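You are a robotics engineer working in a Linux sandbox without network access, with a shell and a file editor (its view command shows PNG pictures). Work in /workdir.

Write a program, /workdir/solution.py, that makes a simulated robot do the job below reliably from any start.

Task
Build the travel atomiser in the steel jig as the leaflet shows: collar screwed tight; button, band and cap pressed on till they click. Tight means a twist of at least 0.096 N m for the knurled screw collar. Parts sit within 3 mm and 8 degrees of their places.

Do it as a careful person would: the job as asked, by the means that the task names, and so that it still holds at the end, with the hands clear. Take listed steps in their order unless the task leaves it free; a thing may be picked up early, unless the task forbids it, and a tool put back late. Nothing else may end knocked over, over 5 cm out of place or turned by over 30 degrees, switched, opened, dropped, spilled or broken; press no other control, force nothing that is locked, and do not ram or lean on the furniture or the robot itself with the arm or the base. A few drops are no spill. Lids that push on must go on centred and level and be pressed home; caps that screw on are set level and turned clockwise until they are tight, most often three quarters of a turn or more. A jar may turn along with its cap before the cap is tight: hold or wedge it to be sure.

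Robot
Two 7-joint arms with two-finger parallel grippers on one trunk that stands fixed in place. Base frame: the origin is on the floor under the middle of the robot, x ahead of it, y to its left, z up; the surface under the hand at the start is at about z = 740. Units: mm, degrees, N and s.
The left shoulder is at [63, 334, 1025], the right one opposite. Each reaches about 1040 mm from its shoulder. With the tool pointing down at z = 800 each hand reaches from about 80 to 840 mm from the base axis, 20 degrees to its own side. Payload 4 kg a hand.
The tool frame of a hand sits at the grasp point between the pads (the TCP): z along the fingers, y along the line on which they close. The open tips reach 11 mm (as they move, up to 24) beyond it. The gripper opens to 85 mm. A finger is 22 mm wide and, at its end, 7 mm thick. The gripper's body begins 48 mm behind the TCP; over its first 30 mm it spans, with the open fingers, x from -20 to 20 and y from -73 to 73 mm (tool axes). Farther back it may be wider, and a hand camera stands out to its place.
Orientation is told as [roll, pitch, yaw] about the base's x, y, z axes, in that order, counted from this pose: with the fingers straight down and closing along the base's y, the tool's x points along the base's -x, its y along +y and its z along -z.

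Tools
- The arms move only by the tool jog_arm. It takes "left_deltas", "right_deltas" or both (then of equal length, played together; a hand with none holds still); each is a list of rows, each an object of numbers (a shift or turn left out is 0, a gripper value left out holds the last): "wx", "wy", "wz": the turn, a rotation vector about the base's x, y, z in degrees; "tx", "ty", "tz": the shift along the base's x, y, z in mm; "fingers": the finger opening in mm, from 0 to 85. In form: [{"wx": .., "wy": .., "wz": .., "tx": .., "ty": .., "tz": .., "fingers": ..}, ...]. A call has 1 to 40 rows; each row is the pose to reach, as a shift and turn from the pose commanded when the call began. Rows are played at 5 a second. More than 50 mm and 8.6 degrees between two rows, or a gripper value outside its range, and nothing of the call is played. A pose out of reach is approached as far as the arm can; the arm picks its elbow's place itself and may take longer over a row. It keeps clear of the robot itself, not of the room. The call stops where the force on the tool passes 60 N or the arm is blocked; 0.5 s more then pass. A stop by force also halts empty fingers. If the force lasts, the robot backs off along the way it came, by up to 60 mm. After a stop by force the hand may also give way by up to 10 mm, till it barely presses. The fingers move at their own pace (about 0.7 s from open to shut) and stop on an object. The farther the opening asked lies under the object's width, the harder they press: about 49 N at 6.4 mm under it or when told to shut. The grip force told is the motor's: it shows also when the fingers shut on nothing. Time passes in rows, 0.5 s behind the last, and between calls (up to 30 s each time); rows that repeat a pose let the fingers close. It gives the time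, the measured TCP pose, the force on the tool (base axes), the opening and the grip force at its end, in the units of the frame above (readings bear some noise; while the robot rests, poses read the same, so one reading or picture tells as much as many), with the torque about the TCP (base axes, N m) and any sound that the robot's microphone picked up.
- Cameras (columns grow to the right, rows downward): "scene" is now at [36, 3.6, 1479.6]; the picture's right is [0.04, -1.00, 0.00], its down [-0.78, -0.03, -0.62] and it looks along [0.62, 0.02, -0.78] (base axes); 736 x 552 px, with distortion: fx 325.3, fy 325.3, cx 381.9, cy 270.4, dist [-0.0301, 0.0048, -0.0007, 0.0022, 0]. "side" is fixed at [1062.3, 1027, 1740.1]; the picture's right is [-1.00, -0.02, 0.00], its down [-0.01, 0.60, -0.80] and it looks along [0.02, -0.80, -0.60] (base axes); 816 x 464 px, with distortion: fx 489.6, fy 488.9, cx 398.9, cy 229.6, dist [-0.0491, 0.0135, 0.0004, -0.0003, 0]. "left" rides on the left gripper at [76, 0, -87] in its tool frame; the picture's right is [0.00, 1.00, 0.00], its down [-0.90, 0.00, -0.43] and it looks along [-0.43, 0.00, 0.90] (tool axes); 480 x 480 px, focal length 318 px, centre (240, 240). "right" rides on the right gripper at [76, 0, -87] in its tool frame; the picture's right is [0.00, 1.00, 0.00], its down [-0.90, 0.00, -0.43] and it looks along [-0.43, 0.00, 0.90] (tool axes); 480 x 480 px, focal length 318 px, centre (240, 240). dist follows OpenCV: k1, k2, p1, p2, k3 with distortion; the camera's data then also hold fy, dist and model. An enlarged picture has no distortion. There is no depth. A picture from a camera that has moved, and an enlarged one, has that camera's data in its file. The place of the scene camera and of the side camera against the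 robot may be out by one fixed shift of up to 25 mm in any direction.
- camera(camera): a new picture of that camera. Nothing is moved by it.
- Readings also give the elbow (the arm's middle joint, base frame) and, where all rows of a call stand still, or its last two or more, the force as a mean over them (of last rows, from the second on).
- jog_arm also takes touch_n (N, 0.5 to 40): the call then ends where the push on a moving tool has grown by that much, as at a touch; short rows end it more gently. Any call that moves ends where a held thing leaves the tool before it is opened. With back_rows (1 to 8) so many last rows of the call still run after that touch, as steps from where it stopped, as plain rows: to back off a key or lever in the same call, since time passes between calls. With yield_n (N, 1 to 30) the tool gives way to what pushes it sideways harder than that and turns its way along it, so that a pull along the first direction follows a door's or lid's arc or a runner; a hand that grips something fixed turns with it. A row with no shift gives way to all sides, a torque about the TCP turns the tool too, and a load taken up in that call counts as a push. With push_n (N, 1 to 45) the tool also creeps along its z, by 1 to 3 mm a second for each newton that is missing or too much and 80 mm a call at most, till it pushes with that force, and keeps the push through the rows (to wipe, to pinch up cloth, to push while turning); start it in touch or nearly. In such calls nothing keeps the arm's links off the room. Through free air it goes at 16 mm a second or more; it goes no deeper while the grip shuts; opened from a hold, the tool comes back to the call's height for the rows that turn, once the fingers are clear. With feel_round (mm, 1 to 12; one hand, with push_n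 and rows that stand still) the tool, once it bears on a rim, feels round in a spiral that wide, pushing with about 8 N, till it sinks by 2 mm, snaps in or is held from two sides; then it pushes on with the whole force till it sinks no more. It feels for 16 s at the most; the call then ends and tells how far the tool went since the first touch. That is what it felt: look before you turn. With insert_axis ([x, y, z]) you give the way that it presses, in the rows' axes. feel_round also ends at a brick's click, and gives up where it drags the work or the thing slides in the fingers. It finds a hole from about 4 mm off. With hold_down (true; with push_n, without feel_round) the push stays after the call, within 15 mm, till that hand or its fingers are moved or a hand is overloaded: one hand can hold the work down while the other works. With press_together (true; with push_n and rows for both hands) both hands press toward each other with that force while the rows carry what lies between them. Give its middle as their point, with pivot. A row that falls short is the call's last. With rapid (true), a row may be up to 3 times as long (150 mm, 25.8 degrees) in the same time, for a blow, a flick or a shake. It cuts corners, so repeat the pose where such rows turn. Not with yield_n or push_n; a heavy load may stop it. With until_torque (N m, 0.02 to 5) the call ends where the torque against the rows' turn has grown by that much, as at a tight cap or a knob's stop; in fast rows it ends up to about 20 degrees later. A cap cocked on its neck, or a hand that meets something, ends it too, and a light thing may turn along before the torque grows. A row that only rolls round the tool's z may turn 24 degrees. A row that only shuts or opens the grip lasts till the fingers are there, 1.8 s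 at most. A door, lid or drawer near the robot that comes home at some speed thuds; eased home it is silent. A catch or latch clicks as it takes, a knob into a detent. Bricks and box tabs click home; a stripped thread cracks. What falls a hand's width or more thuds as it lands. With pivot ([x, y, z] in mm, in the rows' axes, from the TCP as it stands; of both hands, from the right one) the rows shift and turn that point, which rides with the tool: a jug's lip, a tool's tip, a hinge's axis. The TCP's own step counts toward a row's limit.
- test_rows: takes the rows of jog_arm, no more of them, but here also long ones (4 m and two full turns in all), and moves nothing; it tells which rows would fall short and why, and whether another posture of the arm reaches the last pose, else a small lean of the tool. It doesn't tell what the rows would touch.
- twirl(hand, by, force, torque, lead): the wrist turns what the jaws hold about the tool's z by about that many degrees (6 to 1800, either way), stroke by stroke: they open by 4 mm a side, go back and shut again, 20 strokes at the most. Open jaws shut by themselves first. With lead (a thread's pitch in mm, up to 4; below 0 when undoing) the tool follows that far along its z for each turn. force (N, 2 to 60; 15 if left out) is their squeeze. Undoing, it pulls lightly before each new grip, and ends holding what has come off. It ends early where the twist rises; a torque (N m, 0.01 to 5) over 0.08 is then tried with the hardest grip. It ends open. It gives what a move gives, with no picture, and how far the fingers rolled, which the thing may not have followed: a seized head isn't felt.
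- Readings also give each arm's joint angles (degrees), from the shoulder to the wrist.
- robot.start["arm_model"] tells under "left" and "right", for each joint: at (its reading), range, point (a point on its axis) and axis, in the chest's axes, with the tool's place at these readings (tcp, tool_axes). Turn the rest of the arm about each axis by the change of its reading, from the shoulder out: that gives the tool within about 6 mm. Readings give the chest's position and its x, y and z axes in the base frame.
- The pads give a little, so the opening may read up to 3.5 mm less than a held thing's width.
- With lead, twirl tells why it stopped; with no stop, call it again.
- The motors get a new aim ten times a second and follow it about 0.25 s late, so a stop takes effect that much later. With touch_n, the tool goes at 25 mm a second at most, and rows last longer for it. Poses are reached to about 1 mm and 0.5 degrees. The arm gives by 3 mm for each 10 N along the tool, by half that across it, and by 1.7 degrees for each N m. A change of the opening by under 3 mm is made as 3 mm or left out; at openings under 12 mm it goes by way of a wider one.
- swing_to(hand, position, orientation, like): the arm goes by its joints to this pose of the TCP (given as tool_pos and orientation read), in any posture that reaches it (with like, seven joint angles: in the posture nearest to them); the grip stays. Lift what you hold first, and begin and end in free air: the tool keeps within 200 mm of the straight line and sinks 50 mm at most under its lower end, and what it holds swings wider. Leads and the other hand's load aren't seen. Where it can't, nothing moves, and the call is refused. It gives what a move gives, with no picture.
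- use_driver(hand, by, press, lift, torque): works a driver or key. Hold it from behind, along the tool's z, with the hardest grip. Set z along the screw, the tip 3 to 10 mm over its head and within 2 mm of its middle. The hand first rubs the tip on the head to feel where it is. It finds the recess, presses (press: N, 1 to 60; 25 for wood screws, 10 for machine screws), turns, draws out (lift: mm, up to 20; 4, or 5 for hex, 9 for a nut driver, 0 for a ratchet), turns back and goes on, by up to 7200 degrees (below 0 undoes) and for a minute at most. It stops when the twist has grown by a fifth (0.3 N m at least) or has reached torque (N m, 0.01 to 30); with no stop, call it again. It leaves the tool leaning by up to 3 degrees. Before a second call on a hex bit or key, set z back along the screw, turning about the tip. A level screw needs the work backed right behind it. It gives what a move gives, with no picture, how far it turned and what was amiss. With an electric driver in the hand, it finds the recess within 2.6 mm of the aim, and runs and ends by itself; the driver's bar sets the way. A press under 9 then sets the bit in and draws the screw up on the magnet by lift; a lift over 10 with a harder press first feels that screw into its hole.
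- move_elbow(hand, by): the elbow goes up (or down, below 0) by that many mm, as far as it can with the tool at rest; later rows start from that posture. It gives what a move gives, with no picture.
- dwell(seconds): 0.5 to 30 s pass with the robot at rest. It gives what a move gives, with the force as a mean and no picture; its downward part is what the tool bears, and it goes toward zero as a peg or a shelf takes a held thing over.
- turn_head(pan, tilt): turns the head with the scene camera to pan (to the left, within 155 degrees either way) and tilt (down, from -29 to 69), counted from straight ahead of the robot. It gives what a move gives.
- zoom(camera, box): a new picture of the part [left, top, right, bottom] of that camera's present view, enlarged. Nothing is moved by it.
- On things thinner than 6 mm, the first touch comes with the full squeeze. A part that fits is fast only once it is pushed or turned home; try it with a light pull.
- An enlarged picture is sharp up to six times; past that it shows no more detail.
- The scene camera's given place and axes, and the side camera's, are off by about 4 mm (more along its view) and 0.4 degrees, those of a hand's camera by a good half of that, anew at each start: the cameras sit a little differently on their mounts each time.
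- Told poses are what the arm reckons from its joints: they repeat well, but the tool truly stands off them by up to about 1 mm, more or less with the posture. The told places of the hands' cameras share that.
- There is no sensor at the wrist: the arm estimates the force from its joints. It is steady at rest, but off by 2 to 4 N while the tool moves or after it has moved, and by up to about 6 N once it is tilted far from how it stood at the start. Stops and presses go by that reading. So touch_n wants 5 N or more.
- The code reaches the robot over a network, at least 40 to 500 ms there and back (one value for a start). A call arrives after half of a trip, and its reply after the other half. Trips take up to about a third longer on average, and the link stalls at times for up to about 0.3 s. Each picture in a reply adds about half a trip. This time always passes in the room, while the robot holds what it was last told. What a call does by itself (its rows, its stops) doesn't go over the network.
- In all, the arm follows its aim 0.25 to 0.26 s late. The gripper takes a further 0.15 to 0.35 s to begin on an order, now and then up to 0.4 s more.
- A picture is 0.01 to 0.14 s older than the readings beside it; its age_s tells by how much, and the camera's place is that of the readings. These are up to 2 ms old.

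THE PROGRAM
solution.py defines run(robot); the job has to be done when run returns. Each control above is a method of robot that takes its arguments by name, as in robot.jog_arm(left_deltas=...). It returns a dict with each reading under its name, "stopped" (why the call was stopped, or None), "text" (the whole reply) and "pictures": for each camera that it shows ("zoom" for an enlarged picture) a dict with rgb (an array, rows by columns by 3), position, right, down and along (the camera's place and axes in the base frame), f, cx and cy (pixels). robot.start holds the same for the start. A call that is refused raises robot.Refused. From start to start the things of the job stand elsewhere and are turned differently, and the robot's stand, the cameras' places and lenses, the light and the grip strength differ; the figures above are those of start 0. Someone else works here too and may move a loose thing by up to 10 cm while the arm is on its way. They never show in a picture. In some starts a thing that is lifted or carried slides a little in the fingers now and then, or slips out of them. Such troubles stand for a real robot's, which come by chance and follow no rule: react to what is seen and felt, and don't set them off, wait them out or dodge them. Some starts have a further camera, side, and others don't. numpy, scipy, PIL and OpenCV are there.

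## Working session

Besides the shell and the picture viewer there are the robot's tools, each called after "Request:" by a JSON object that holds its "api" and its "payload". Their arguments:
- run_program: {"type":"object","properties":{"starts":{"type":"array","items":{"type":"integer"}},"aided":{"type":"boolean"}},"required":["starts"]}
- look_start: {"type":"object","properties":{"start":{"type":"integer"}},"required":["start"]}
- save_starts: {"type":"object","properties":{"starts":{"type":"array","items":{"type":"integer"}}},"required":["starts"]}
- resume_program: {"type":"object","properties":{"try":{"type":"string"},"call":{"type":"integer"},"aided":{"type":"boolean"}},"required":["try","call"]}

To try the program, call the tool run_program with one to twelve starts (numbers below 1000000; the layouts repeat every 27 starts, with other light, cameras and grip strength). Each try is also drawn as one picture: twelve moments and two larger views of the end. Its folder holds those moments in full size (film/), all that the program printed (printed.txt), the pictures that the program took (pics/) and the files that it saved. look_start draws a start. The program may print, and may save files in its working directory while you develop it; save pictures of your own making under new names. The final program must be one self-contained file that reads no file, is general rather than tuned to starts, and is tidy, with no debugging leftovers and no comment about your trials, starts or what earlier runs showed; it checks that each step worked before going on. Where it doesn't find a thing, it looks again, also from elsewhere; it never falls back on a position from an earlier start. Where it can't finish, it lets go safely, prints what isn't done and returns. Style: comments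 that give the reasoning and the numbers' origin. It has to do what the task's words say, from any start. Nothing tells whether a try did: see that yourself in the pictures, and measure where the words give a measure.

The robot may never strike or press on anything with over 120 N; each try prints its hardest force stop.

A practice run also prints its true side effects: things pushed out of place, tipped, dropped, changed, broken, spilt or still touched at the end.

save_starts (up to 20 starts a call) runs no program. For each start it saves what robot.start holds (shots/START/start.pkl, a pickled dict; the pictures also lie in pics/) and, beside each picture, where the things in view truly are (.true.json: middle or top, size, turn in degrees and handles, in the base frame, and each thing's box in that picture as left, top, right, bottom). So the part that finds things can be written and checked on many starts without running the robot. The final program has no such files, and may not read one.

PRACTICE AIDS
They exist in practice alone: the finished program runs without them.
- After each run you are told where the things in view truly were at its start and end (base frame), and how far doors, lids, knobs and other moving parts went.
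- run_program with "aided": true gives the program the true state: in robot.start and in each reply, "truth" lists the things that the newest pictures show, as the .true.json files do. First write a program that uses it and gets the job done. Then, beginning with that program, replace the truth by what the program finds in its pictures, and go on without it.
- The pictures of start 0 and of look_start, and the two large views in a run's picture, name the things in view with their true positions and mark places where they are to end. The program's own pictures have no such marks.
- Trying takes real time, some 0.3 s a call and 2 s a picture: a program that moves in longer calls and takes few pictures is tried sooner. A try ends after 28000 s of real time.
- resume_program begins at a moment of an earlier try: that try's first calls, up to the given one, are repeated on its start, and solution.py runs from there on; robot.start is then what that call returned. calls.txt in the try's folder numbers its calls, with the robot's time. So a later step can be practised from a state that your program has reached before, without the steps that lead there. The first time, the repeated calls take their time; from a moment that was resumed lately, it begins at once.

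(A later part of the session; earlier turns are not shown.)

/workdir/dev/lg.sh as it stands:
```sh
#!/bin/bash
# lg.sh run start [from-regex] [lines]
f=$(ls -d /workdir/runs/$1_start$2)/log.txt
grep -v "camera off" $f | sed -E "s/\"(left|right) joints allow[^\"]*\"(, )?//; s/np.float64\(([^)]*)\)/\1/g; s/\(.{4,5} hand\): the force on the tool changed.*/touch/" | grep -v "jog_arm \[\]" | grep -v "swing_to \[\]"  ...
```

```bash
cd /workdir; tail -qn1 runs/025_*/log.txt; dev/lg.sh 025 7 "== pump 0" 200 | grep -v "fits\|^ \(case\|vial\|jig\) \|> " | head -88
```

```text
end call 1226 t 2282 real 3017 cpu 167
end call 845 t 1480 real 1664 cpu 185
end call 454 t 819 real 1046 cpu 153
end call 766 t 1665 real 2284 cpu 105
end call 394 t 664 real 874 cpu 130
end call 891 t 1996 real 2709 cpu 142
== pump 0 call 203 t 427 real 601 cpu 100
 examine 0.93 moved [ 0.7 -1.2 -0.6] tilt 0.5 ERR [-0.1 -0.2 0.7] tilt 0
 plan jig pump 0.5 left w 12 pitch 8 [ 2.6 0. 87.1]
 hover 0.93 166 [-0.1 0. -0. ]
 grip short -0.9 w 12.1 [0.5 0.5 1. ]
 neck seal 0.56 119 [0.2 0. 0. ] 30.9
 held 0.82 183 [ 1. -0.1 -2.3] [ 0.1 -0.9 0.6] w 12.1 ERR [ 0.1 -0.7 1.9] tilt 0
 in short 61.0 (0, 0, 0) [ 1.4 -0.5 1.7] w 12.1 TRUE [684.0, 41.0] [847.0, 926.0] tilt 0
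 in short 59.4 again [ 1.6 -0.7 2.9] TRUE [684.0, 40.0] [847.0, 926.0] tilt 3
 held 0.86 178 [-2.3 -0.2 -0.9] [ 0.5 -4.5 0.4] w 12.1 ERR [ 0.1 -0.4 2. ] tilt 3
 in short 59.7 (1.2, 0, 0) [ 1. -0.3 1.1] w 12.1 TRUE [684.0, 40.0] [847.0, 926.0] tilt 1
 in short 59.5 again [ 1.8 -1.4 1. ] TRUE [683.0, 41.0] [847.0, 926.0] tilt 0
 held 0.83 178 [-0.5 0. 0.8] [0.1 0. 0. ] w 11.7 ERR [-0.2 -0.9 0.7] tilt 0
 in short 58.9 (-1.2, 0, 0) [-0.1 -1. 0.9] w 11.7 TRUE [686.0, 40.0] [847.0, 926.0] tilt 0
 in short 58.6 again [0.8 0.1 2.5] TRUE [685.0, 40.0] [846.0, 926.0] tilt 1
 held 0.83 177 [-0.9 0. 0.1] [-0.1 -1.7 -0. ] w 11.7 ERR [ 0.6 -0.2 0.4] tilt 1
 in short 58.5 (0, 1.2, 2.5) [-0.5 -0.7 1.6] w 11.7 TRUE [685.0, 39.0] [847.0, 926.0] tilt 0
 in short 58.5 again [-1.5 -0.9 1.4] TRUE [685.0, 39.0] [847.0, 926.0] tilt 0
 held 0.86 177 [-0.3 -0.1 0. ] [ 0.1 -0.6 0. ] w 11.7 ERR [ 0.2 -0.8 0.4] tilt 0
 in short 58.3 (0, -1.2, -2.5) [-0.3 -1.1 2.9] w 11.7 TRUE [685.0, 41.0] [846.0, 926.0] tilt 1
 in short 58.2 again [ 0.3 -0.3 2.4] TRUE [685.0, 41.0] [846.0, 926.0] tilt 1
 held 0.87 176 [-0.1 0.1 -0.2] [-0.2 -0.4 -0.1] w 11.7 ERR [-0.4 -0.7 0.4] tilt 1
 in short 58.5 (1.6, 1.6, 0) [ 0.3 -1.4 1. ] w 11.7 TRUE [684.0, 40.0] [846.0, 926.0] tilt 2
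 in short 58.3 again [0.6 0.1 2.9] TRUE [685.0, 39.0] [846.0, 926.0] tilt 2
 held 0.86 177 [ 0.2 0. -0.1] [-0. 0.2 0. ] w 11.7 ERR [-0.4 -0.1 0.5] tilt 2
 in short 59.2 (-1.6, -1.6, 0) [ 0.7 -1.8 0.6] w 11.7 TRUE [686.0, 42.0] [847.0, 927.0] tilt 1
 in short 58.3 again [ 0.5 -1. 1.9] TRUE [687.0, 41.0] [846.0, 926.0] tilt 1
 held 0.88 176 [-0.1 0.1 -0.1] [-0.1 -0.3 -0. ] w 11.7 ERR [0.2 0.1 0.5] tilt 1
 in short 58.7 (-1.6, 1.6, -2.5) [-0.5 -1. 2.1] w 11.7 TRUE [687.0, 39.0] [847.0, 926.0] tilt 1
 in short 58.6 again [0.6 0.7 2.8] TRUE [686.0, 38.0] [846.0, 926.0] tilt 0
 held 0.87 176 [-0.3 -0. -0.1] [ 0.1 -0.7 0. ] w 11.7 ERR [ 0.1 -0.2 0.6] tilt 0
 in short 58.4 (1.6, -1.6, 2.5) [ 1.3 -0.4 0.9] w 11.7 TRUE [684.0, 42.0] [846.0, 926.0] tilt 1
 in short 57.9 again [ 0.2 -0.5 1.6] TRUE [685.0, 42.0] [846.0, 925.0] tilt 2
 held 0.86 179 [0.4 0. 0. ] [-0.2 0.9 -0. ] w 11.7 ERR [-0.1 -0.2 1.1] tilt 2
!! At the pump: the pump does not go in; it stops 58 mm short.
== pump 1 call 273 t 539 real 788 cpu 105
 held 0.80 179 [0.1 0. 0.2] [-0.1 0.4 -0. ] w 11.7 ERR [ 0.6 -0.1 1. ] tilt 1
 set down short 64.1 [ 1.1 -0.5 1.9]
survey: board 0.8602260139104667 [0.5 0. 0. ]
parts pump [621. 261. 757.] t87 ERR [-3.3 -9.9 4.7] tilt 101 | collar [603. 280. 750.] t0 ERR [0.3 0.6 0.5] tilt 0 | button [680. 110. 758.] t1 ERR [
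 examine 0.82 moved [ 3.5 9.8 -2.6] tilt 103.8 ERR [ 0.2 -0.2 2. ] tilt 101
 plan jig pump 2.8 left w 12 pitch 50 [-21.7 0. 77.2]
 hover 0.87 169 [0.1 0.2 0. ]
 grip short -0.3 w 12.1 [1.7 1.4 2.6]
 neck seal 0.28 116 [ 0.4 -0. 0. ] 30.9
 held 0.83 166 [0. 0.1 0.1] [-0.1 -2.4 0.1] w 12.1 ERR [-1.2 -0.9 -0.5] tilt 2
 in short 56.5 (0, 0, 0) [-2.1 -0.7 -0.4] w 12.1 TRUE [689.0, 40.0] [845.0, 924.0] tilt 1
 in short 6.4 again [-4.2 0.8 10.6] TRUE [687.0, 40.0] [795.0, 875.0] tilt 3
 in short -1.5 again [-4.1 0.8 10.4] TRUE [687.0, 40.0] [794.0, 874.0] tilt 3
 check 0.97 312 [-1.8 0.5 5.7] tilt 2.1 yaw -0.9 ERR [-0.3 -0.4 -0.2] tilt 2
!! At the pump: the pump is not home; it sits 5.7 mm over its seat.
== pump 2 call 354 t 684 real 944 cpu 117
 plan press pump 0.6 left w 0 pitch 16 [ 0. -0. 103.8]
 neck seal 0.78 36 [ 0.6 -0. -0. ] 30.9
 pump 0.66 30 [-0.3 0.2 5.7] -0.9
 press [-1.4 1.6 3.4] z 0.2 [0.5 0.2]
 press [-1.4 1.3 5.9] z -0.1 [ 0.6 -0. ]
 press [-0.6 1.7 7.4] z -1.5 [ 0.3 -0.5]
 press [-0.6 0.4 8.3] z -3.6 [0.2 0.3]
 press [-1.1 0.5 10.6] z -3.9 [ 0.6 -0.2]
 press [-2. 0.5 14. ] z -4.2 [ 0.1 -0.4]
 press [-2.2 0.8 16.7] z -4.4 [-0.1 -0.6]
 pressed short 2.2 [-2.8 0.3 19.9] 0 TRUE [688.0, 40.0] [790.0, 870.0] tilt 1
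 check 0.98 309 [ 2.1 -0.9 2. ] tilt 0.4 yaw 5.5 ERR [-0. -1. 0.1] tilt 0
== collar 0 call 377 t 719 real 996 cpu 117
 examine 0.90 moved [ 0.1 -0.3 -0.3] tilt 0.3 ERR [ 0.1 -0.5 0.1] tilt 0
 plan jig collar 0.6 left w 23 pitch 4 [ 1.6 0. 28.3]
 hover 0.92 183 [-0.2 -0. -0.1]
 grip short -0.7 w 22.2 [-1.4 -0.3 0.6]
 neck seal 0.90 28 [ 0.4 -0.1 0. ] 30.9
 pump 0.91 162 [ 1.7 -0.6 -0. ] 5.5
 held 0.90 177 [-1. -0. 0.2] [-0. -0.1 -0. ] w 21.8 ERR [-0.3 -0.4 -0.8] tilt 0
 in short 5.6 (0, 0, 0) [-0.1 -1.3 -1.2] w 21.8 TRUE [687.0, 39.0] [848.0, 866.0] tilt 1
 held 0.90 165 [-0.3 0. -0.5] [ 0. -0.5 0. ] w 21.8 ERR [-0.6 -0.2 -0.7] tilt 1
 in short 1.0 (1.2, 0, 0) [-0.6 -1.6 5. ] w 21.8 TRUE [686.0, 40.0] [843.0, 861.0] tilt 0
 plan screw collar 0.9 left w 23 pitch 8 [ 2. 0. 27.5]
 neck seal 0.00 0 [ 0.4 -0.2 0. ] 30.9
 pump 0.89 99 [ 0.9 -0.9 0. ] 5.5
 collar 0.95 164 [ 0.6 -0.7 6. ] -30.0
 turned False 3 [-22. -8. 9.]
 stroke 0 twist 0.000 (0.084) w 22.6 sq 2.5 [-0.1 0. 0. ] TRUE [686.0, 40.0] [843.0, 861.0] tilt 0
 turned False 3 [-5. 5. 27.]
 stroke 1 twist 0.039 (0.267) w 22.6 sq 2.5 [-0.2 1. 0.4] TRUE [686.0, 40.0] [843.0, 861.0] tilt 0
 turned True 105 [-28. 6. 10.]
 stroke 2 twist 0.030 (0.098) w 21.8 sq 2.5 [0.2 0.2 0.7] TRUE [685.0, 40.0] [843.0, 861.0] tilt 0
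 turned True 105 [27. 20. 5.]
 stroke 3 twist 0.032 (0.052) w 22.2 sq 2.5 [-0.2 -0.3 3.2] TRUE [685.0, 40.0] [842.0, 860.0] tilt 0
 turned True 105 [-11. 37. 17.]
```

```bash
cd /workdir; for s in 2 18 1; do echo "#### $s"; dev/lg.sh 025 $s "== neck seal 0" 300 | sed '/== collar/,$d' | grep -v "fits\|^ \(case\|vial\|jig\) \|> \|survey\|^parts\|hover" | head -34 | cut -c1-125; done; ls runs/025_start7/ | grep "pump\|seal" | head -20 | tr '\n' ' '
```

```text
#### 2
== neck seal 0 call 116 t 208 real 346 cpu 68
 examine 1.00 moved [ 0. -0.4 0.6] tilt 0.4 ERR [ 0.2 1. -0.1] tilt 0
 plan jig neck seal 1.2 right w 16 pitch 8 [ 3.3 0. 30.4]
 grip short -0.4 w 8.4 [-0.3 1.1 2.3]
!! At the neck seal: the neck seal slipped out of the fingers.
== neck seal 1 call 136 t 241 real 384 cpu 73
 examine 0.89 moved [-0.2 -0.1 0.2] tilt 89.7 ERR [0.5 0.5 0.3] tilt 90
 plan jig neck seal inf
 plan aside neck seal 4.1 right w 16 pitch 70 [22.2 0. 14.1]
 grip short -0.1 w 8.8 [ 1.3 -0.3 1.3]
 held 0.82 102 [-5.3 -0.1 7. ] [-0.7 -7. 1.2] w 8.4 ERR [ 6.7 -1.4 -5.1] tilt 100
 set down short -0.7 [-1.9 -0.1 0. ]
 examine 0.56 moved [ 0.7 -0.9 -0.3] tilt 87.5 ERR [-3.1 1.2 1.5] tilt 0
 plan jig neck seal inf
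 plan aside neck seal 4.0 right w 16 pitch 70 [22.2 0. 14.1]
 grip short -0.9 w 8.4 [-1.5 -0.1 2.1]
 held 0.77 104 [-10.3 -0.8 18.2] [-0.8 29.1 -0. ] w 8.4 ERR [ 18.7 -4.6 -11.4] tilt 2
 set down short 1.1 [ 2.2 -0.6 0.8]
 examine 0.60 moved [-21.2 5.1 2.8] tilt 98.7 ERR [-2. 1.2 4.6] tilt 0
 plan jig neck seal inf
 plan aside neck seal 4.2 right w 16 pitch 80 [23.3 0. 10.1]
 grip short -0.0 w 6.0 [ 1.2 -1. 2.7]
 held 0.43 96 [ 5.8 1.2 -6.7] [ 1.2 33.5 0.8] w 6.0 ERR [-28.9 -68.3 37.1] tilt 0
 set down short 4.7 [0.2 0.8 1.4]
 examine 0.00 moved [-0. 0. -0.] tilt 90.0 ERR [-22.8 -71. 1.8] tilt 0
!! At the neck seal: the neck seal is not where it was seen.
== neck seal 2 call 250 t 442 real 621 cpu 99
 examine 0.98 moved [ 0.3 -0.2 1.4] tilt 0.6 ERR [-0. 0.4 -0.5] tilt 0
 plan jig neck seal 0.7 left w 16 pitch 12 [ 4.5 0. 30. ]
 grip short -0.4 w 9.2 [-0.8 1.2 0.4]
 held 0.80 105 [0.1 0.2 0.4] [0.1 0.4 0. ] w 9.2 ERR [ 0.2 0.4 -0.7] tilt 2
 in short 1.1 (0, 0, 0) [-0.7 1.4 3.6] w 9.2 TRUE [686.0, -11.0] [839.0, 849.0] tilt 1
 check 0.99 252 [ 1.7 -1.3 1.7] tilt 0.1 yaw -15.0 ERR [ 0.9 0.7 -0. ] tilt 0
== pump 0 call 323 t 549 real 734 cpu 116
#### 18
== neck seal 0 call 122 t 236 real 377 cpu 59
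 examine 0.99 moved [0.2 0.1 0.7] tilt 1.2 ERR [ 0.4 -0.3 -0.2] tilt 0
 plan jig neck seal 1.0 left w 16 pitch 0 [ 0. 0. 30.6]
 grip short 0.1 w 9.6 [-0.3 -0.4 -1.1]
 held 0.77 106 [-15.2 -0.1 26.5] [-0.4 4.4 -0.5] w 9.2 ERR [ -6.7 -13. -25.9] tilt 3
 in short -1.1 (0, 0, 0) [-0.7 -0.7 -2.3] w 9.2 TRUE [624.0, 24.0] [860.0, 871.0] tilt 6
 check 0.75 252 [ 1.1 0.5 -6.1] tilt 1.1 yaw -29.4 ERR [ 4.4 -23.9 54.5] tilt 57
== pump 0 call 160 t 296 real 451 cpu 67
 examine 0.91 moved [-0.1 0.1 -0.2] tilt 0.2 ERR [ 0.7 -0.5 0.7] tilt 0
 plan jig pump 0.4 right w 12 pitch 0 [ 0. 0. 87.2]
 grip short 0.4 w 12.0 [0.6 2.1 3.3]
 neck seal 0.44 118 [ 0.4 -0. 0. ] -29.4
 held 0.90 183 [ 0.2 -0.1 -0.2] [ 0.2 -0.4 0. ] w 12.0 ERR [ 1. -0.2 0.3] tilt 0
 in short -2.0 (0, 0, 0) [1.3 0. 2. ] w 12.0 TRUE [614.0, 10.0] [786.0, 866.0] tilt 1
 check 0.93 293 [ 0.7 -0.1 -2.9] tilt 0.3 yaw 28.2 ERR [ 0.2 -0.4 1.1] tilt 0
#### 1
== neck seal 0 call 111 t 209 real 353 cpu 69
 examine 0.99 moved [0.2 0.1 0.2] tilt 0.4 ERR [ 0.4 -0. -0.2] tilt 0
 plan jig neck seal 1.2 right w 16 pitch 8 [ 3.3 0. 30.4]
 grip short -0.0 w 9.2 [3.4 0.6 1.5]
 held 0.90 106 [-13.5 0.3 15.8] [ -0.1 -29.6 0.1] w 9.2 ERR [ -5.3 -9.3 -17.3] tilt 1
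 in short -1.8 (0, 0, 0) [3.6 1.1 2.5] w 9.2 TRUE [686.0, -8.0] [851.0, 870.0] tilt 30
 check 0.62 251 [1.2 0.8 0.8] tilt 0.1 yaw -30.0 ERR [ 0.2 -0.2 -4.1] tilt 42
== pump 0 call 146 t 264 real 421 cpu 75
 examine 0.93 moved [-0.9 -0.7 0.1] tilt 0.1 ERR [ 0. 0. -0.2] tilt 0
 plan jig pump 0.6 right w 12 pitch 12 [ 4.9 0. 87.4]
 grip short -1.0 w 12.0 [2.7 0.6 3.7]
 neck seal 0.58 120 [ 1.3 -0.5 0. ] -30.0
 held 0.87 183 [ 0.4 0.1 -0.1] [-0.1 0.1 -0. ] w 12.0 ERR [ 0.1 -0. -0.3] tilt 0
 in short 58.2 (0, 0, 0) [3.2 1.6 0. ] w 12.0 TRUE [687.0, -10.0] [847.0, 927.0] tilt 1
 in short 55.7 again [ 2.6 1.5 -0.3] TRUE [688.0, -10.0] [846.0, 926.0] tilt 3
 in short 55.2 again [4.2 3.3 0.3] TRUE [688.0, -10.0] [846.0, 926.0] tilt 5
 held 0.86 178 [-1.4 0. -4.8] [-0. -7.3 0. ] w 12.0 ERR [1. 0.5 2. ] tilt 5
 in short 61.0 (1.2, 0, 0) [ 2.4 -0.1 -1.3] w 12.0 TRUE [686.0, -11.0] [847.0, 927.0] tilt 2
 in short 59.9 again [1.7 0.1 0.6] TRUE [686.0, -11.0] [846.0, 926.0] tilt 0
 held 0.86 177 [-0.6 0. 0.6] [-0. -0.7 -0. ] w 12.0 ERR [ 0.5 -0. 1.5] tilt 0
 in short 60.8 (-1.2, 0, 0) [ 2.6 1.2 -0.1] w 12.0 TRUE [688.0, -10.0] [848.0, 928.0] tilt 1
 in short 60.7 again [2. 1.5 1.9] TRUE [688.0, -10.0] [848.0, 927.0] tilt 0
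 held 0.87 177 [-0.3 0. 0.2] [-0. -0.3 -0. ] w 12.0 ERR [0.6 0.1 0.7] tilt 0
 in short 60.0 (0, 1.2, 2.5) [4. 1.8 0.9] w 12.0 TRUE [688.0, -11.0] [848.0, 927.0] tilt 2
 in short 59.7 again [1.8 0.5 0.9] TRUE [688.0, -11.0] [847.0, 927.0] tilt 2
 held 0.86 178 [0.1 0. 0.3] [-0. 0.6 -0. ] w 12.0 ERR [-0.1 -0.2 0.9] tilt 2
 in short 59.2 (0, -1.2, -2.5) [ 1. -0.4 0.6] w 12.0 TRUE [686.0, -9.0] [847.0, 926.0] tilt 0
 in short 59.3 again [ 1.6 -0.3 1.3] TRUE [687.0, -9.0] [847.0, 926.0] tilt 1
 held 0.84 177 [-0.7 -0. -0.1] [ 0. -1.7 0. ] w 12.0 ERR [-0.5 0.2 1.5] tilt 1
 in short 59.1 (1.6, 1.6, 0) [1.5 0.1 0. ] w 12.0 TRUE [686.0, -12.0] [847.0, 927.0] tilt 2
 in short 59.0 again [2.5 0.6 0.5] TRUE [687.0, -11.0] [847.0, 926.0] tilt 1
 held 0.84 177 [ 0. -0. 0.1] [0. 0.2 0. ] w 12.0 ERR [ 0.5 -0.5 0.2] tilt 1
 in short 59.6 (-1.6, -1.6, 0) [2. 0.7 0.2] w 12.0 TRUE [687.0, -8.0] [848.0, 927.0] tilt 2
 in short 59.1 again [ 2.5 -0.2 0.7] TRUE [688.0, -8.0] [847.0, 927.0] tilt 1
k031_examine_neck_seal.jpg k032_examine_neck_seal.jpg k033_hover_neck_seal.jpg k035_held_neck_seal.jpg k036_check_neck_seal.jpg k037_check_neck_seal.jpg k038_examine_pump.jpg k039_examine_pump.jpg k040_hover_pump.jpg k042_held_pump.jpg k043_held_pump.jpg k044_held_pump.jpg k045_held_pump.jpg k046_held_pump.jpg k047_held_pump.jpg k048_held_pump.jpg k049_held_pump.jpg k050_held_pump.jpg k051_held_pump.jpg k052_held_pump.jpg 
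```

```bash
cd /workdir; wc -l src/*.py; cat src/a_geometry.py src/b_things.py
```

```text
  254 src/a_geometry.py
   80 src/b_things.py
  214 src/c_arm.py
  257 src/d_views.py
  270 src/e_bench.py
  253 src/f_plan.py
  472 src/g_job.py
 1800 total
"""Builds the travel atomiser in its steel jig.

The leaflet's order is: case, vial, neck seal, pump, collar, button, sleeve, band, cap.

Every part is a square or round body with a known profile. It is found by matching the
profile's edges in the hand cameras' pictures, since the metal mirrors its surroundings and
the vial is glass. For each part a hand and a grasp are chosen that suit both the way it lies
and its place in the jig. Over the jig the part is measured in the fingers, set in under a
force limit, pressed or screwed home, and looked at again.

Units are mm, degrees and N. A pose is a 4 x 4 matrix. A part's own frame has its origin in the
middle of its foot and z along its axis, upward as it sits in the finished atomiser.
"""
from collections import namedtuple
from functools import cache, cached_property, partial
from itertools import product

import cv2
import numpy as np
from scipy import sparse
from scipy.spatial.transform import Rotation

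X, Y, Z = np.eye(3)
inv = np.linalg.inv
norm = np.linalg.norm


class Trouble(Exception):
    """A step did not work out; the text says what was seen or felt."""


# ---------------------------------------------------------------------------------------------
# Poses
# ---------------------------------------------------------------------------------------------

def frame(R=np.eye(3), p=(0.0, 0.0, 0.0)):
    """The pose, or stack of poses, with axes R and origin p."""
    R, p = np.asarray(R, float), np.asarray(p, float)
    T = np.zeros(np.broadcast_shapes(R.shape[:-2], p.shape[:-1]) + (4, 4))
    T[..., :3, :3], T[..., :3, 3], T[..., 3, 3] = R, p, 1.0
    return T


def shift(p):
    return frame(p=p)


def turn(vector):
    """Rotation matrices for rotation vectors in degrees."""
    vector = np.asarray(vector, float)
    flat = Rotation.from_rotvec(vector.reshape(-1, 3), degrees=True).as_matrix()
    return flat.reshape(vector.shape + (3,))


def spin(degrees):
    """Poses that only turn about z."""
    return frame(turn(np.multiply.outer(degrees, Z)))


def turn_between(A, B):
    """The rotation vector, in base axes, that takes pose A's axes to pose B's."""
    return Rotation.from_matrix(B[:3, :3] @ A[:3, :3].T).as_rotvec(degrees=True)


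def swing(a, b):
    """The shortest rotation vector from direction a to direction b."""
    axis = np.cross(a, b)
    return unit(axis) * np.degrees(np.arctan2(norm(axis, axis=-1), (a * b).sum(-1)))[..., None]


def turned(T, vector, pivot):
    """Pose T turned about a point."""
    return shift(pivot) @ frame(turn(vector)) @ shift(-np.asarray(pivot)) @ T


def place(T, points):
    """Points of a pose's (or of each pose's) own frame, in the outer frame."""
    if T.ndim == 2:
        return points @ T[:3, :3].T + T[:3, 3]
    return points @ np.swapaxes(T[..., :3, :3], -1, -2) + T[..., None, :3, 3]


def unit(v):
    return v / np.maximum(norm(v, axis=-1, keepdims=True), 1e-9)


def angle(a, b):
    return np.degrees(np.arccos(np.clip((unit(a) * unit(b)).sum(-1), -1, 1)))


def wrap(degrees, period=360.0):
    return (degrees + period / 2) % period - period / 2


def heading(T):
    return np.degrees(np.arctan2(T[1, 0], T[0, 0]))


def grid(*axes):
    """All combinations of the axes' values, one to a row."""
    return np.stack(np.meshgrid(*axes, indexing="ij"), -1).reshape(-1, len(axes)).astype(float)


def box_distance(points, low, high):
    """Signed distance from points to a box along the axes."""
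    d = np.maximum(np.subtract(low, points), np.subtract(points, high))
    return norm(np.maximum(d, 0), axis=-1) + np.minimum(d.max(-1), 0)


# ---------------------------------------------------------------------------------------------
# Shapes
# ---------------------------------------------------------------------------------------------

def sphere(count):
    """Directions spread evenly over the sphere (a Fibonacci spiral)."""
    z = 1 - (2 * np.arange(count) + 1) / count
    round_z = np.arange(count) * np.pi * (3 - np.sqrt(5))
    return np.stack([np.sqrt(1 - z * z) * np.cos(round_z), np.sqrt(1 - z * z) * np.sin(round_z), z], 1)


class Wires:
    """A shape known only by straight edges, with points along them every `step` mm."""

    SIDES = sphere(600)     # 8 degrees apart

    def __init__(self, segments, step):
        points, ways = [], []
        for a, b in np.asarray(segments, float):
            n = max(2, round(norm(b - a) / step))
            points.append(a + np.outer((np.arange(n) + 0.5) / n, b - a))
            ways.append(np.tile(unit(b - a), (n, 1)))
        self.points, self.ways = np.vstack(points), np.vstack(ways)
        self.weights = np.full(len(self.points), float(step))
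        self.middle = self.points.mean(0)

    def in_sight(self, eye):
        return np.ones(len(self.points), bool)

    @cached_property
    def aspects(self):
        """From each side: the points in sight and their weights, padded to one length."""
        weights = np.array([self.in_sight(self.middle + 250 * side) * norm(np.cross(self.ways, side), axis=1)
                            for side in self.SIDES]) * self.weights
        order = np.argsort(-weights, axis=1)[:, :(weights > 0).sum(1).max()]
        return order, np.take_along_axis(weights, order, 1)


def outline(corners):
    return [(corners[i - 1], corners[i]) for i in range(len(corners))]


class Piece:
    """A profile of (half width, height) corners, swept round z as a square or as a circle.

    A third number in a corner is how surely its edge shows in a picture (1 if left out).
    """

    CELL, LOW, HIGH, WIDE = 0.1, -70.0, 100.0, 60.0     # the distance table; all pieces fit in it

    def __init__(self, square, profile, glass=False):
        self.square, self.glass = square, glass
        self.profile = np.array([(*corner, 1.0)[:3] for corner in profile], float)
        polygon = self.profile[:, :2] - [0, self.LOW]
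        polygon[polygon[:, 0] == 0, 0] = -1             # the axis is no surface
        solid = np.zeros((round((self.HIGH - self.LOW) / self.CELL), round(self.WIDE / self.CELL)), np.uint8)
        cv2.fillPoly(solid, [np.round(polygon / self.CELL).astype(np.int32)], 1)
        outside = cv2.distanceTransform(1 - solid, cv2.DIST_L2, cv2.DIST_MASK_PRECISE)
        inside = cv2.distanceTransform(solid, cv2.DIST_L2, cv2.DIST_MASK_PRECISE)
        self.table = (outside - np.maximum(inside - 1, 0)) * self.CELL

    def distance(self, points):
        x, y, z = points[..., 0], points[..., 1], points[..., 2]
        r = np.maximum(abs(x), abs(y)) if self.square else np.hypot(x, y)
        rc, zc = np.minimum(r, self.WIDE - 1), np.clip(z, self.LOW, self.HIGH - 1)
        near = self.table[((zc - self.LOW) / self.CELL + 0.5).astype(int), (rc / self.CELL + 0.5).astype(int)]
        return near + np.maximum(r - rc, abs(z - zc))

    def edges(self, step, least_gap):
        """Rows of point, direction, weight (in mm of edge) and, for a round wall's outline, its normal."""
        rows, kept = [], []

        def line(a, b, weight, normal=(0, 0, 0)):
            n = max(1, round(norm(b - a) / step))
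            for s in (np.arange(n) + 0.5) / n:
                rows.append([*(a + s * (b - a)), *unit(b - a), weight * norm(b - a) / n, *normal])

        quarters = turn(np.outer([0, 90, 180, 270], Z))
        for (r, z, weight), (r2, z2, weight2) in zip(self.profile, np.roll(self.profile, -1, 0)):
            if r == 0:
                continue
            if weight and all(np.hypot(r - a, z - b) >= least_gap for a, b in kept):
                kept.append((r, z))
                if self.square:
                    for R in quarters:
                        line(R @ [r, -r, z], R @ [r, r, z], weight)
                else:
                    n = max(8, round(2 * np.pi * r / step))
                    for R in turn(np.outer(np.arange(n) * 360 / n, Z)):
                        rows.append([*(R @ [r, 0, z]), *R[:, 1], weight * 2 * np.pi * r / n, 0, 0, 0])
            if r == r2 and abs(z2 - z) > 2.5 and weight * weight2:
                if self.square:     # corners inside a tube are dim
                    for R in quarters:
                        line(R @ [r, r, z], R @ [r, r, z2], min(weight, weight2) * (1 if z2 > z else 0.3))
                elif z2 > z:
                    for R in turn(np.outer(np.arange(0, 360, Solid.FACET), Z)):
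                        line(R @ [r, 0, z], R @ [r, 0, z2], min(weight, weight2), R[:, 0])
        return rows


class Solid(Wires):
    """Pieces on one axis, with points along their edges every `step` mm."""

    FACET = 10.0    # a round wall's outline is taken from lines this many degrees apart

    def __init__(self, pieces, step, least_gap=0.0):
        self.pieces = pieces
        self.square = any(piece.square for piece in pieces)
        rows = np.array([row for piece in pieces for row in piece.edges(step, least_gap)])
        self.points, self.ways, self.weights, self.normals = rows[:, :3], rows[:, 3:6], rows[:, 6], rows[:, 7:]
        corners = np.vstack([piece.profile for piece in pieces])
        self.foot, self.top, self.half = corners[:, 1].min(), corners[:, 1].max(), corners[:, 0].max()
        self.middle = Z * (self.foot + self.top) / 2
        self.hull = self.points[~self.normals.any(1)]
        self.radius = norm(self.hull - self.middle, axis=1).max()

    def distance(self, points):
        return np.min([piece.distance(points) for piece in self.pieces], 0)

    def encloses(self, points):
        """Which points lie well inside the solid's outer bounds, be it hollow there or not."""
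        r = abs(points[:, :2]).max(1) if self.square else norm(points[:, :2], axis=1)
        return (r < self.half - 2) & (points[:, 2] > self.foot + 2) & (points[:, 2] < self.top - 2)

    def hides(self, points, eye):
        """Which points this solid hides from the eye (both in its own frame)."""
        ray = unit(eye - points)
        nearest = ((self.middle - points) * ray).sum(1)
        close = np.flatnonzero(norm(points + ray * nearest[:, None] - self.middle, axis=1) < self.radius + 1)
        first = np.maximum(nearest[close] - self.radius, 0.4)
        # Steps of 1.2 mm cannot pass through the thinnest wall (2.5 mm) unnoticed.
        along = first[:, None] + np.arange(0, 2 * self.radius, 1.2)
        samples = points[close, None] + along[..., None] * ray[close, None]
        hidden = np.zeros(len(points), bool)
        for piece in self.pieces:
            if not piece.glass:
                hidden[close] |= (piece.distance(samples) < -0.12).any(1)
        return hidden

    def in_sight(self, eye):
        """Which edge points show from the eye (in the solid's own frame)."""
        level_ray = unit((eye - self.points) * [1, 1, 0])
        shown = abs((level_ray * self.normals).sum(1)) <= np.sin(np.radians(self.FACET / 2))
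        shown[shown] = ~self.hides(self.points[shown], eye)
        return shown


# ---------------------------------------------------------------------------------------------
# The things of the job. Their sizes were measured in enlarged hand-camera pictures.
# ---------------------------------------------------------------------------------------------

def square(*profile, glass=False):
    return Piece(True, profile, glass)


def round_(*profile, glass=False):
    return Piece(False, profile, glass)


class Part:
    """One part: its shape, where the pads may take it, and how it goes into the atomiser.

    wall:    half width, lower end and upper end of the wall that the pads take
    seat:    height of its foot over the jig's foot once it is home
    proud:   how much higher it comes to rest before it is pressed or screwed home
    guide:   the part that it must be centred on (the jig if there is none)
    squeeze: how far under its width the jaws are told to close; 6.4 mm is the full 49 N
    """

    def __init__(self, name, pieces, wall, seat, guide=None, proud=0.0, squeeze=6.0, either_way_up=False):
        self.name, self.wall, self.width, self.squeeze = name, wall[1:], 2 * wall[0], squeeze
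        self.seat, self.guide, self.proud, self.either_way_up = seat, guide, proud, either_way_up
        size = max(np.ptp(piece.profile[:, 1]) + 2 * piece.profile[:, 0].max() for piece in pieces)
        self.solid = Solid(pieces, step=np.clip(size / 30, 1.0, 2.5))
        self.sketch = Solid(pieces, step=np.clip(size / 14, 2.5, 5.0), least_gap=2.2)   # for searching
        self.upside_down = turned(np.eye(4), 180 * Y, self.solid.middle)
        self.spins = spin(np.arange(0, 360, 90 if self.solid.square else 15))
        self.twins = np.vstack([self.spins, self.spins @ self.upside_down]) if either_way_up else self.spins


CASE = Part("case", [square((0, 0), (17.2, 0), (17.2, 20), (14.75, 20, 0.5), (14.75, 61.7), (13.4, 61.7),
                            (12.2, 60.4), (12.2, 4, 0), (0, 4))],
            wall=(14.75, 20, 61.7), seat=8.0)
VIAL = Part("vial", [square((0, 0), (11.6, 0), (11.6, 69.6), (0, 69.6), glass=True),
                     round_((8, 69.6, 0.5), (8, 79.6), (5.8, 79.6, 0.5), (5.8, 69.6, 0), glass=True),
                     square((0, 4), (9, 4), (9, 58), (0, 58))],     # the scent in it
            wall=(11.6, 0, 69.6), seat=12.0, guide=CASE, squeeze=4.0)
SEAL = Part("neck seal", [round_((8, 5), (8, 10), (4.25, 10), (2.7, 8.5), (2.7, 0, 0.5), (5.3, 0), (5.3, 5, 0.5))],
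            wall=(8.0, 5, 10), seat=86.6, guide=VIAL, squeeze=11.0)     # soft: this gives it only 23 N
PUMP = Part("pump", [round_((0, 0), (2, 0), (2, 58, 0.5), (8, 58), (8, 61), (6, 61, 0.5), (6, 72), (5, 73),
                            (2.25, 73, 0.5), (2.25, 78.6), (0, 78.6))],
            wall=(6.0, 61, 72), seat=38.6, guide=SEAL)
COLLAR = Part("collar", [round_((11.6, 0), (11.6, 18), (6.9, 18), (6.9, 15.5, 0.3), (8.8, 15.5, 0), (8.8, 0))],
              wall=(11.6, 0, 18), seat=85.0, guide=PUMP, proud=6.0)
BUTTON = Part("button", [round_((7, 0), (7, 13), (6, 14), (0, 14), (0, 6), (2.8, 6, 0), (2.8, 0))],
              wall=(7.0, 0, 13), seat=112.0, guide=PUMP, proud=2.0)
SLEEVE = Part("sleeve", [square((18.15, 0), (18.15, 32.5), (16.5, 32.5), (15.3, 31.3), (15.3, 1.2), (16.5, 0))],
              wall=(18.15, 0, 32.5), seat=28.0, guide=CASE, squeeze=4.0, either_way_up=True)
BAND = Part("band", [square((18.5, 0), (18.5, 9.2), (16.5, 9.2), (15.3, 8), (15.3, 1.2), (16.5, 0))],
            wall=(18.5, 0, 9.2), seat=60.7, guide=CASE, proud=1.8, either_way_up=True)
CAP = Part("cap", [square((17.2, 0), (17.2, 62.6), (0, 62.6), (0, 59.6), (12.4, 59.6, 0), (12.4, 1.6), (14, 0))],
           wall=(17.2, 0, 62.6), seat=70.3, guide=VIAL, proud=1.7)
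PARTS = [CASE, VIAL, SEAL, PUMP, COLLAR, BUTTON, SLEEVE, BAND, CAP]     # in the leaflet's order

JIG_PIECES = [square((0, 0), (45, 0, 0.3), (45, 24), (19.9, 24), (17.9, 21.9), (17.9, 8, 0.3), (0, 8))]
JIG = Solid(JIG_PIECES, step=3.0)
JIG_SKETCH = Solid(JIG_PIECES, step=6.0, least_gap=3.0)

# The board's frame lies in the middle of its top, with y along it and x from the leaflet toward
# the jig. The jig and the wooden posts that hold the seal and the pump are fixed to it.
BOARD_HALF, BOARD_THICK = np.array([110.0, 220.0]), 12.0
JIG_ON_BOARD = shift((30, 0, 0))
CORNERS = np.array([(1, 1, 0), (-1, 1, 0), (-1, -1, 0), (1, -1, 0)])
BOARD = Wires(outline(CORNERS * [*BOARD_HALF, 0] - 1.4 * Z)     # its edges are rounded, and show that much lower
              + outline(place(JIG_ON_BOARD, CORNERS * 44.8 + 23.9 * Z)), step=5.0)
POSTS = {SEAL: (Solid([round_((12.2, 0), (12.2, 12), (6, 12, 0), (6, 0, 0))], step=2.0), shift((60, -100, 0)), 7.0),
         PUMP: (Solid([round_((10, 0), (10, 62), (3, 62, 0), (3, 0, 0))], step=2.5), shift((-45, 170, 0)), 4.0)}
# Each: the post, its place on the board, and how high over the board its part's foot hangs.

# The leaflet is an A3 sheet on a stand, leaning back. Its frame lies on the table under the
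# middle of its lower edge, with x out of its face and y along that edge.
LEAFLET_HALF, LEAFLET_HIGH, LEAFLET_DEEP, LEAFLET_FOOT = 210.0, 266.0, 196.0, 6.5 * Z
LEAFLET_OUT, _, LEAFLET_UP = turn(-30 * Y).T
LEAFLET = Wires(outline([LEAFLET_FOOT + LEAFLET_HALF * side * Y + up * LEAFLET_UP
                         for side, up in ((1, 0), (-1, 0), (-1, 297), (1, 297))]), step=8.0)
```

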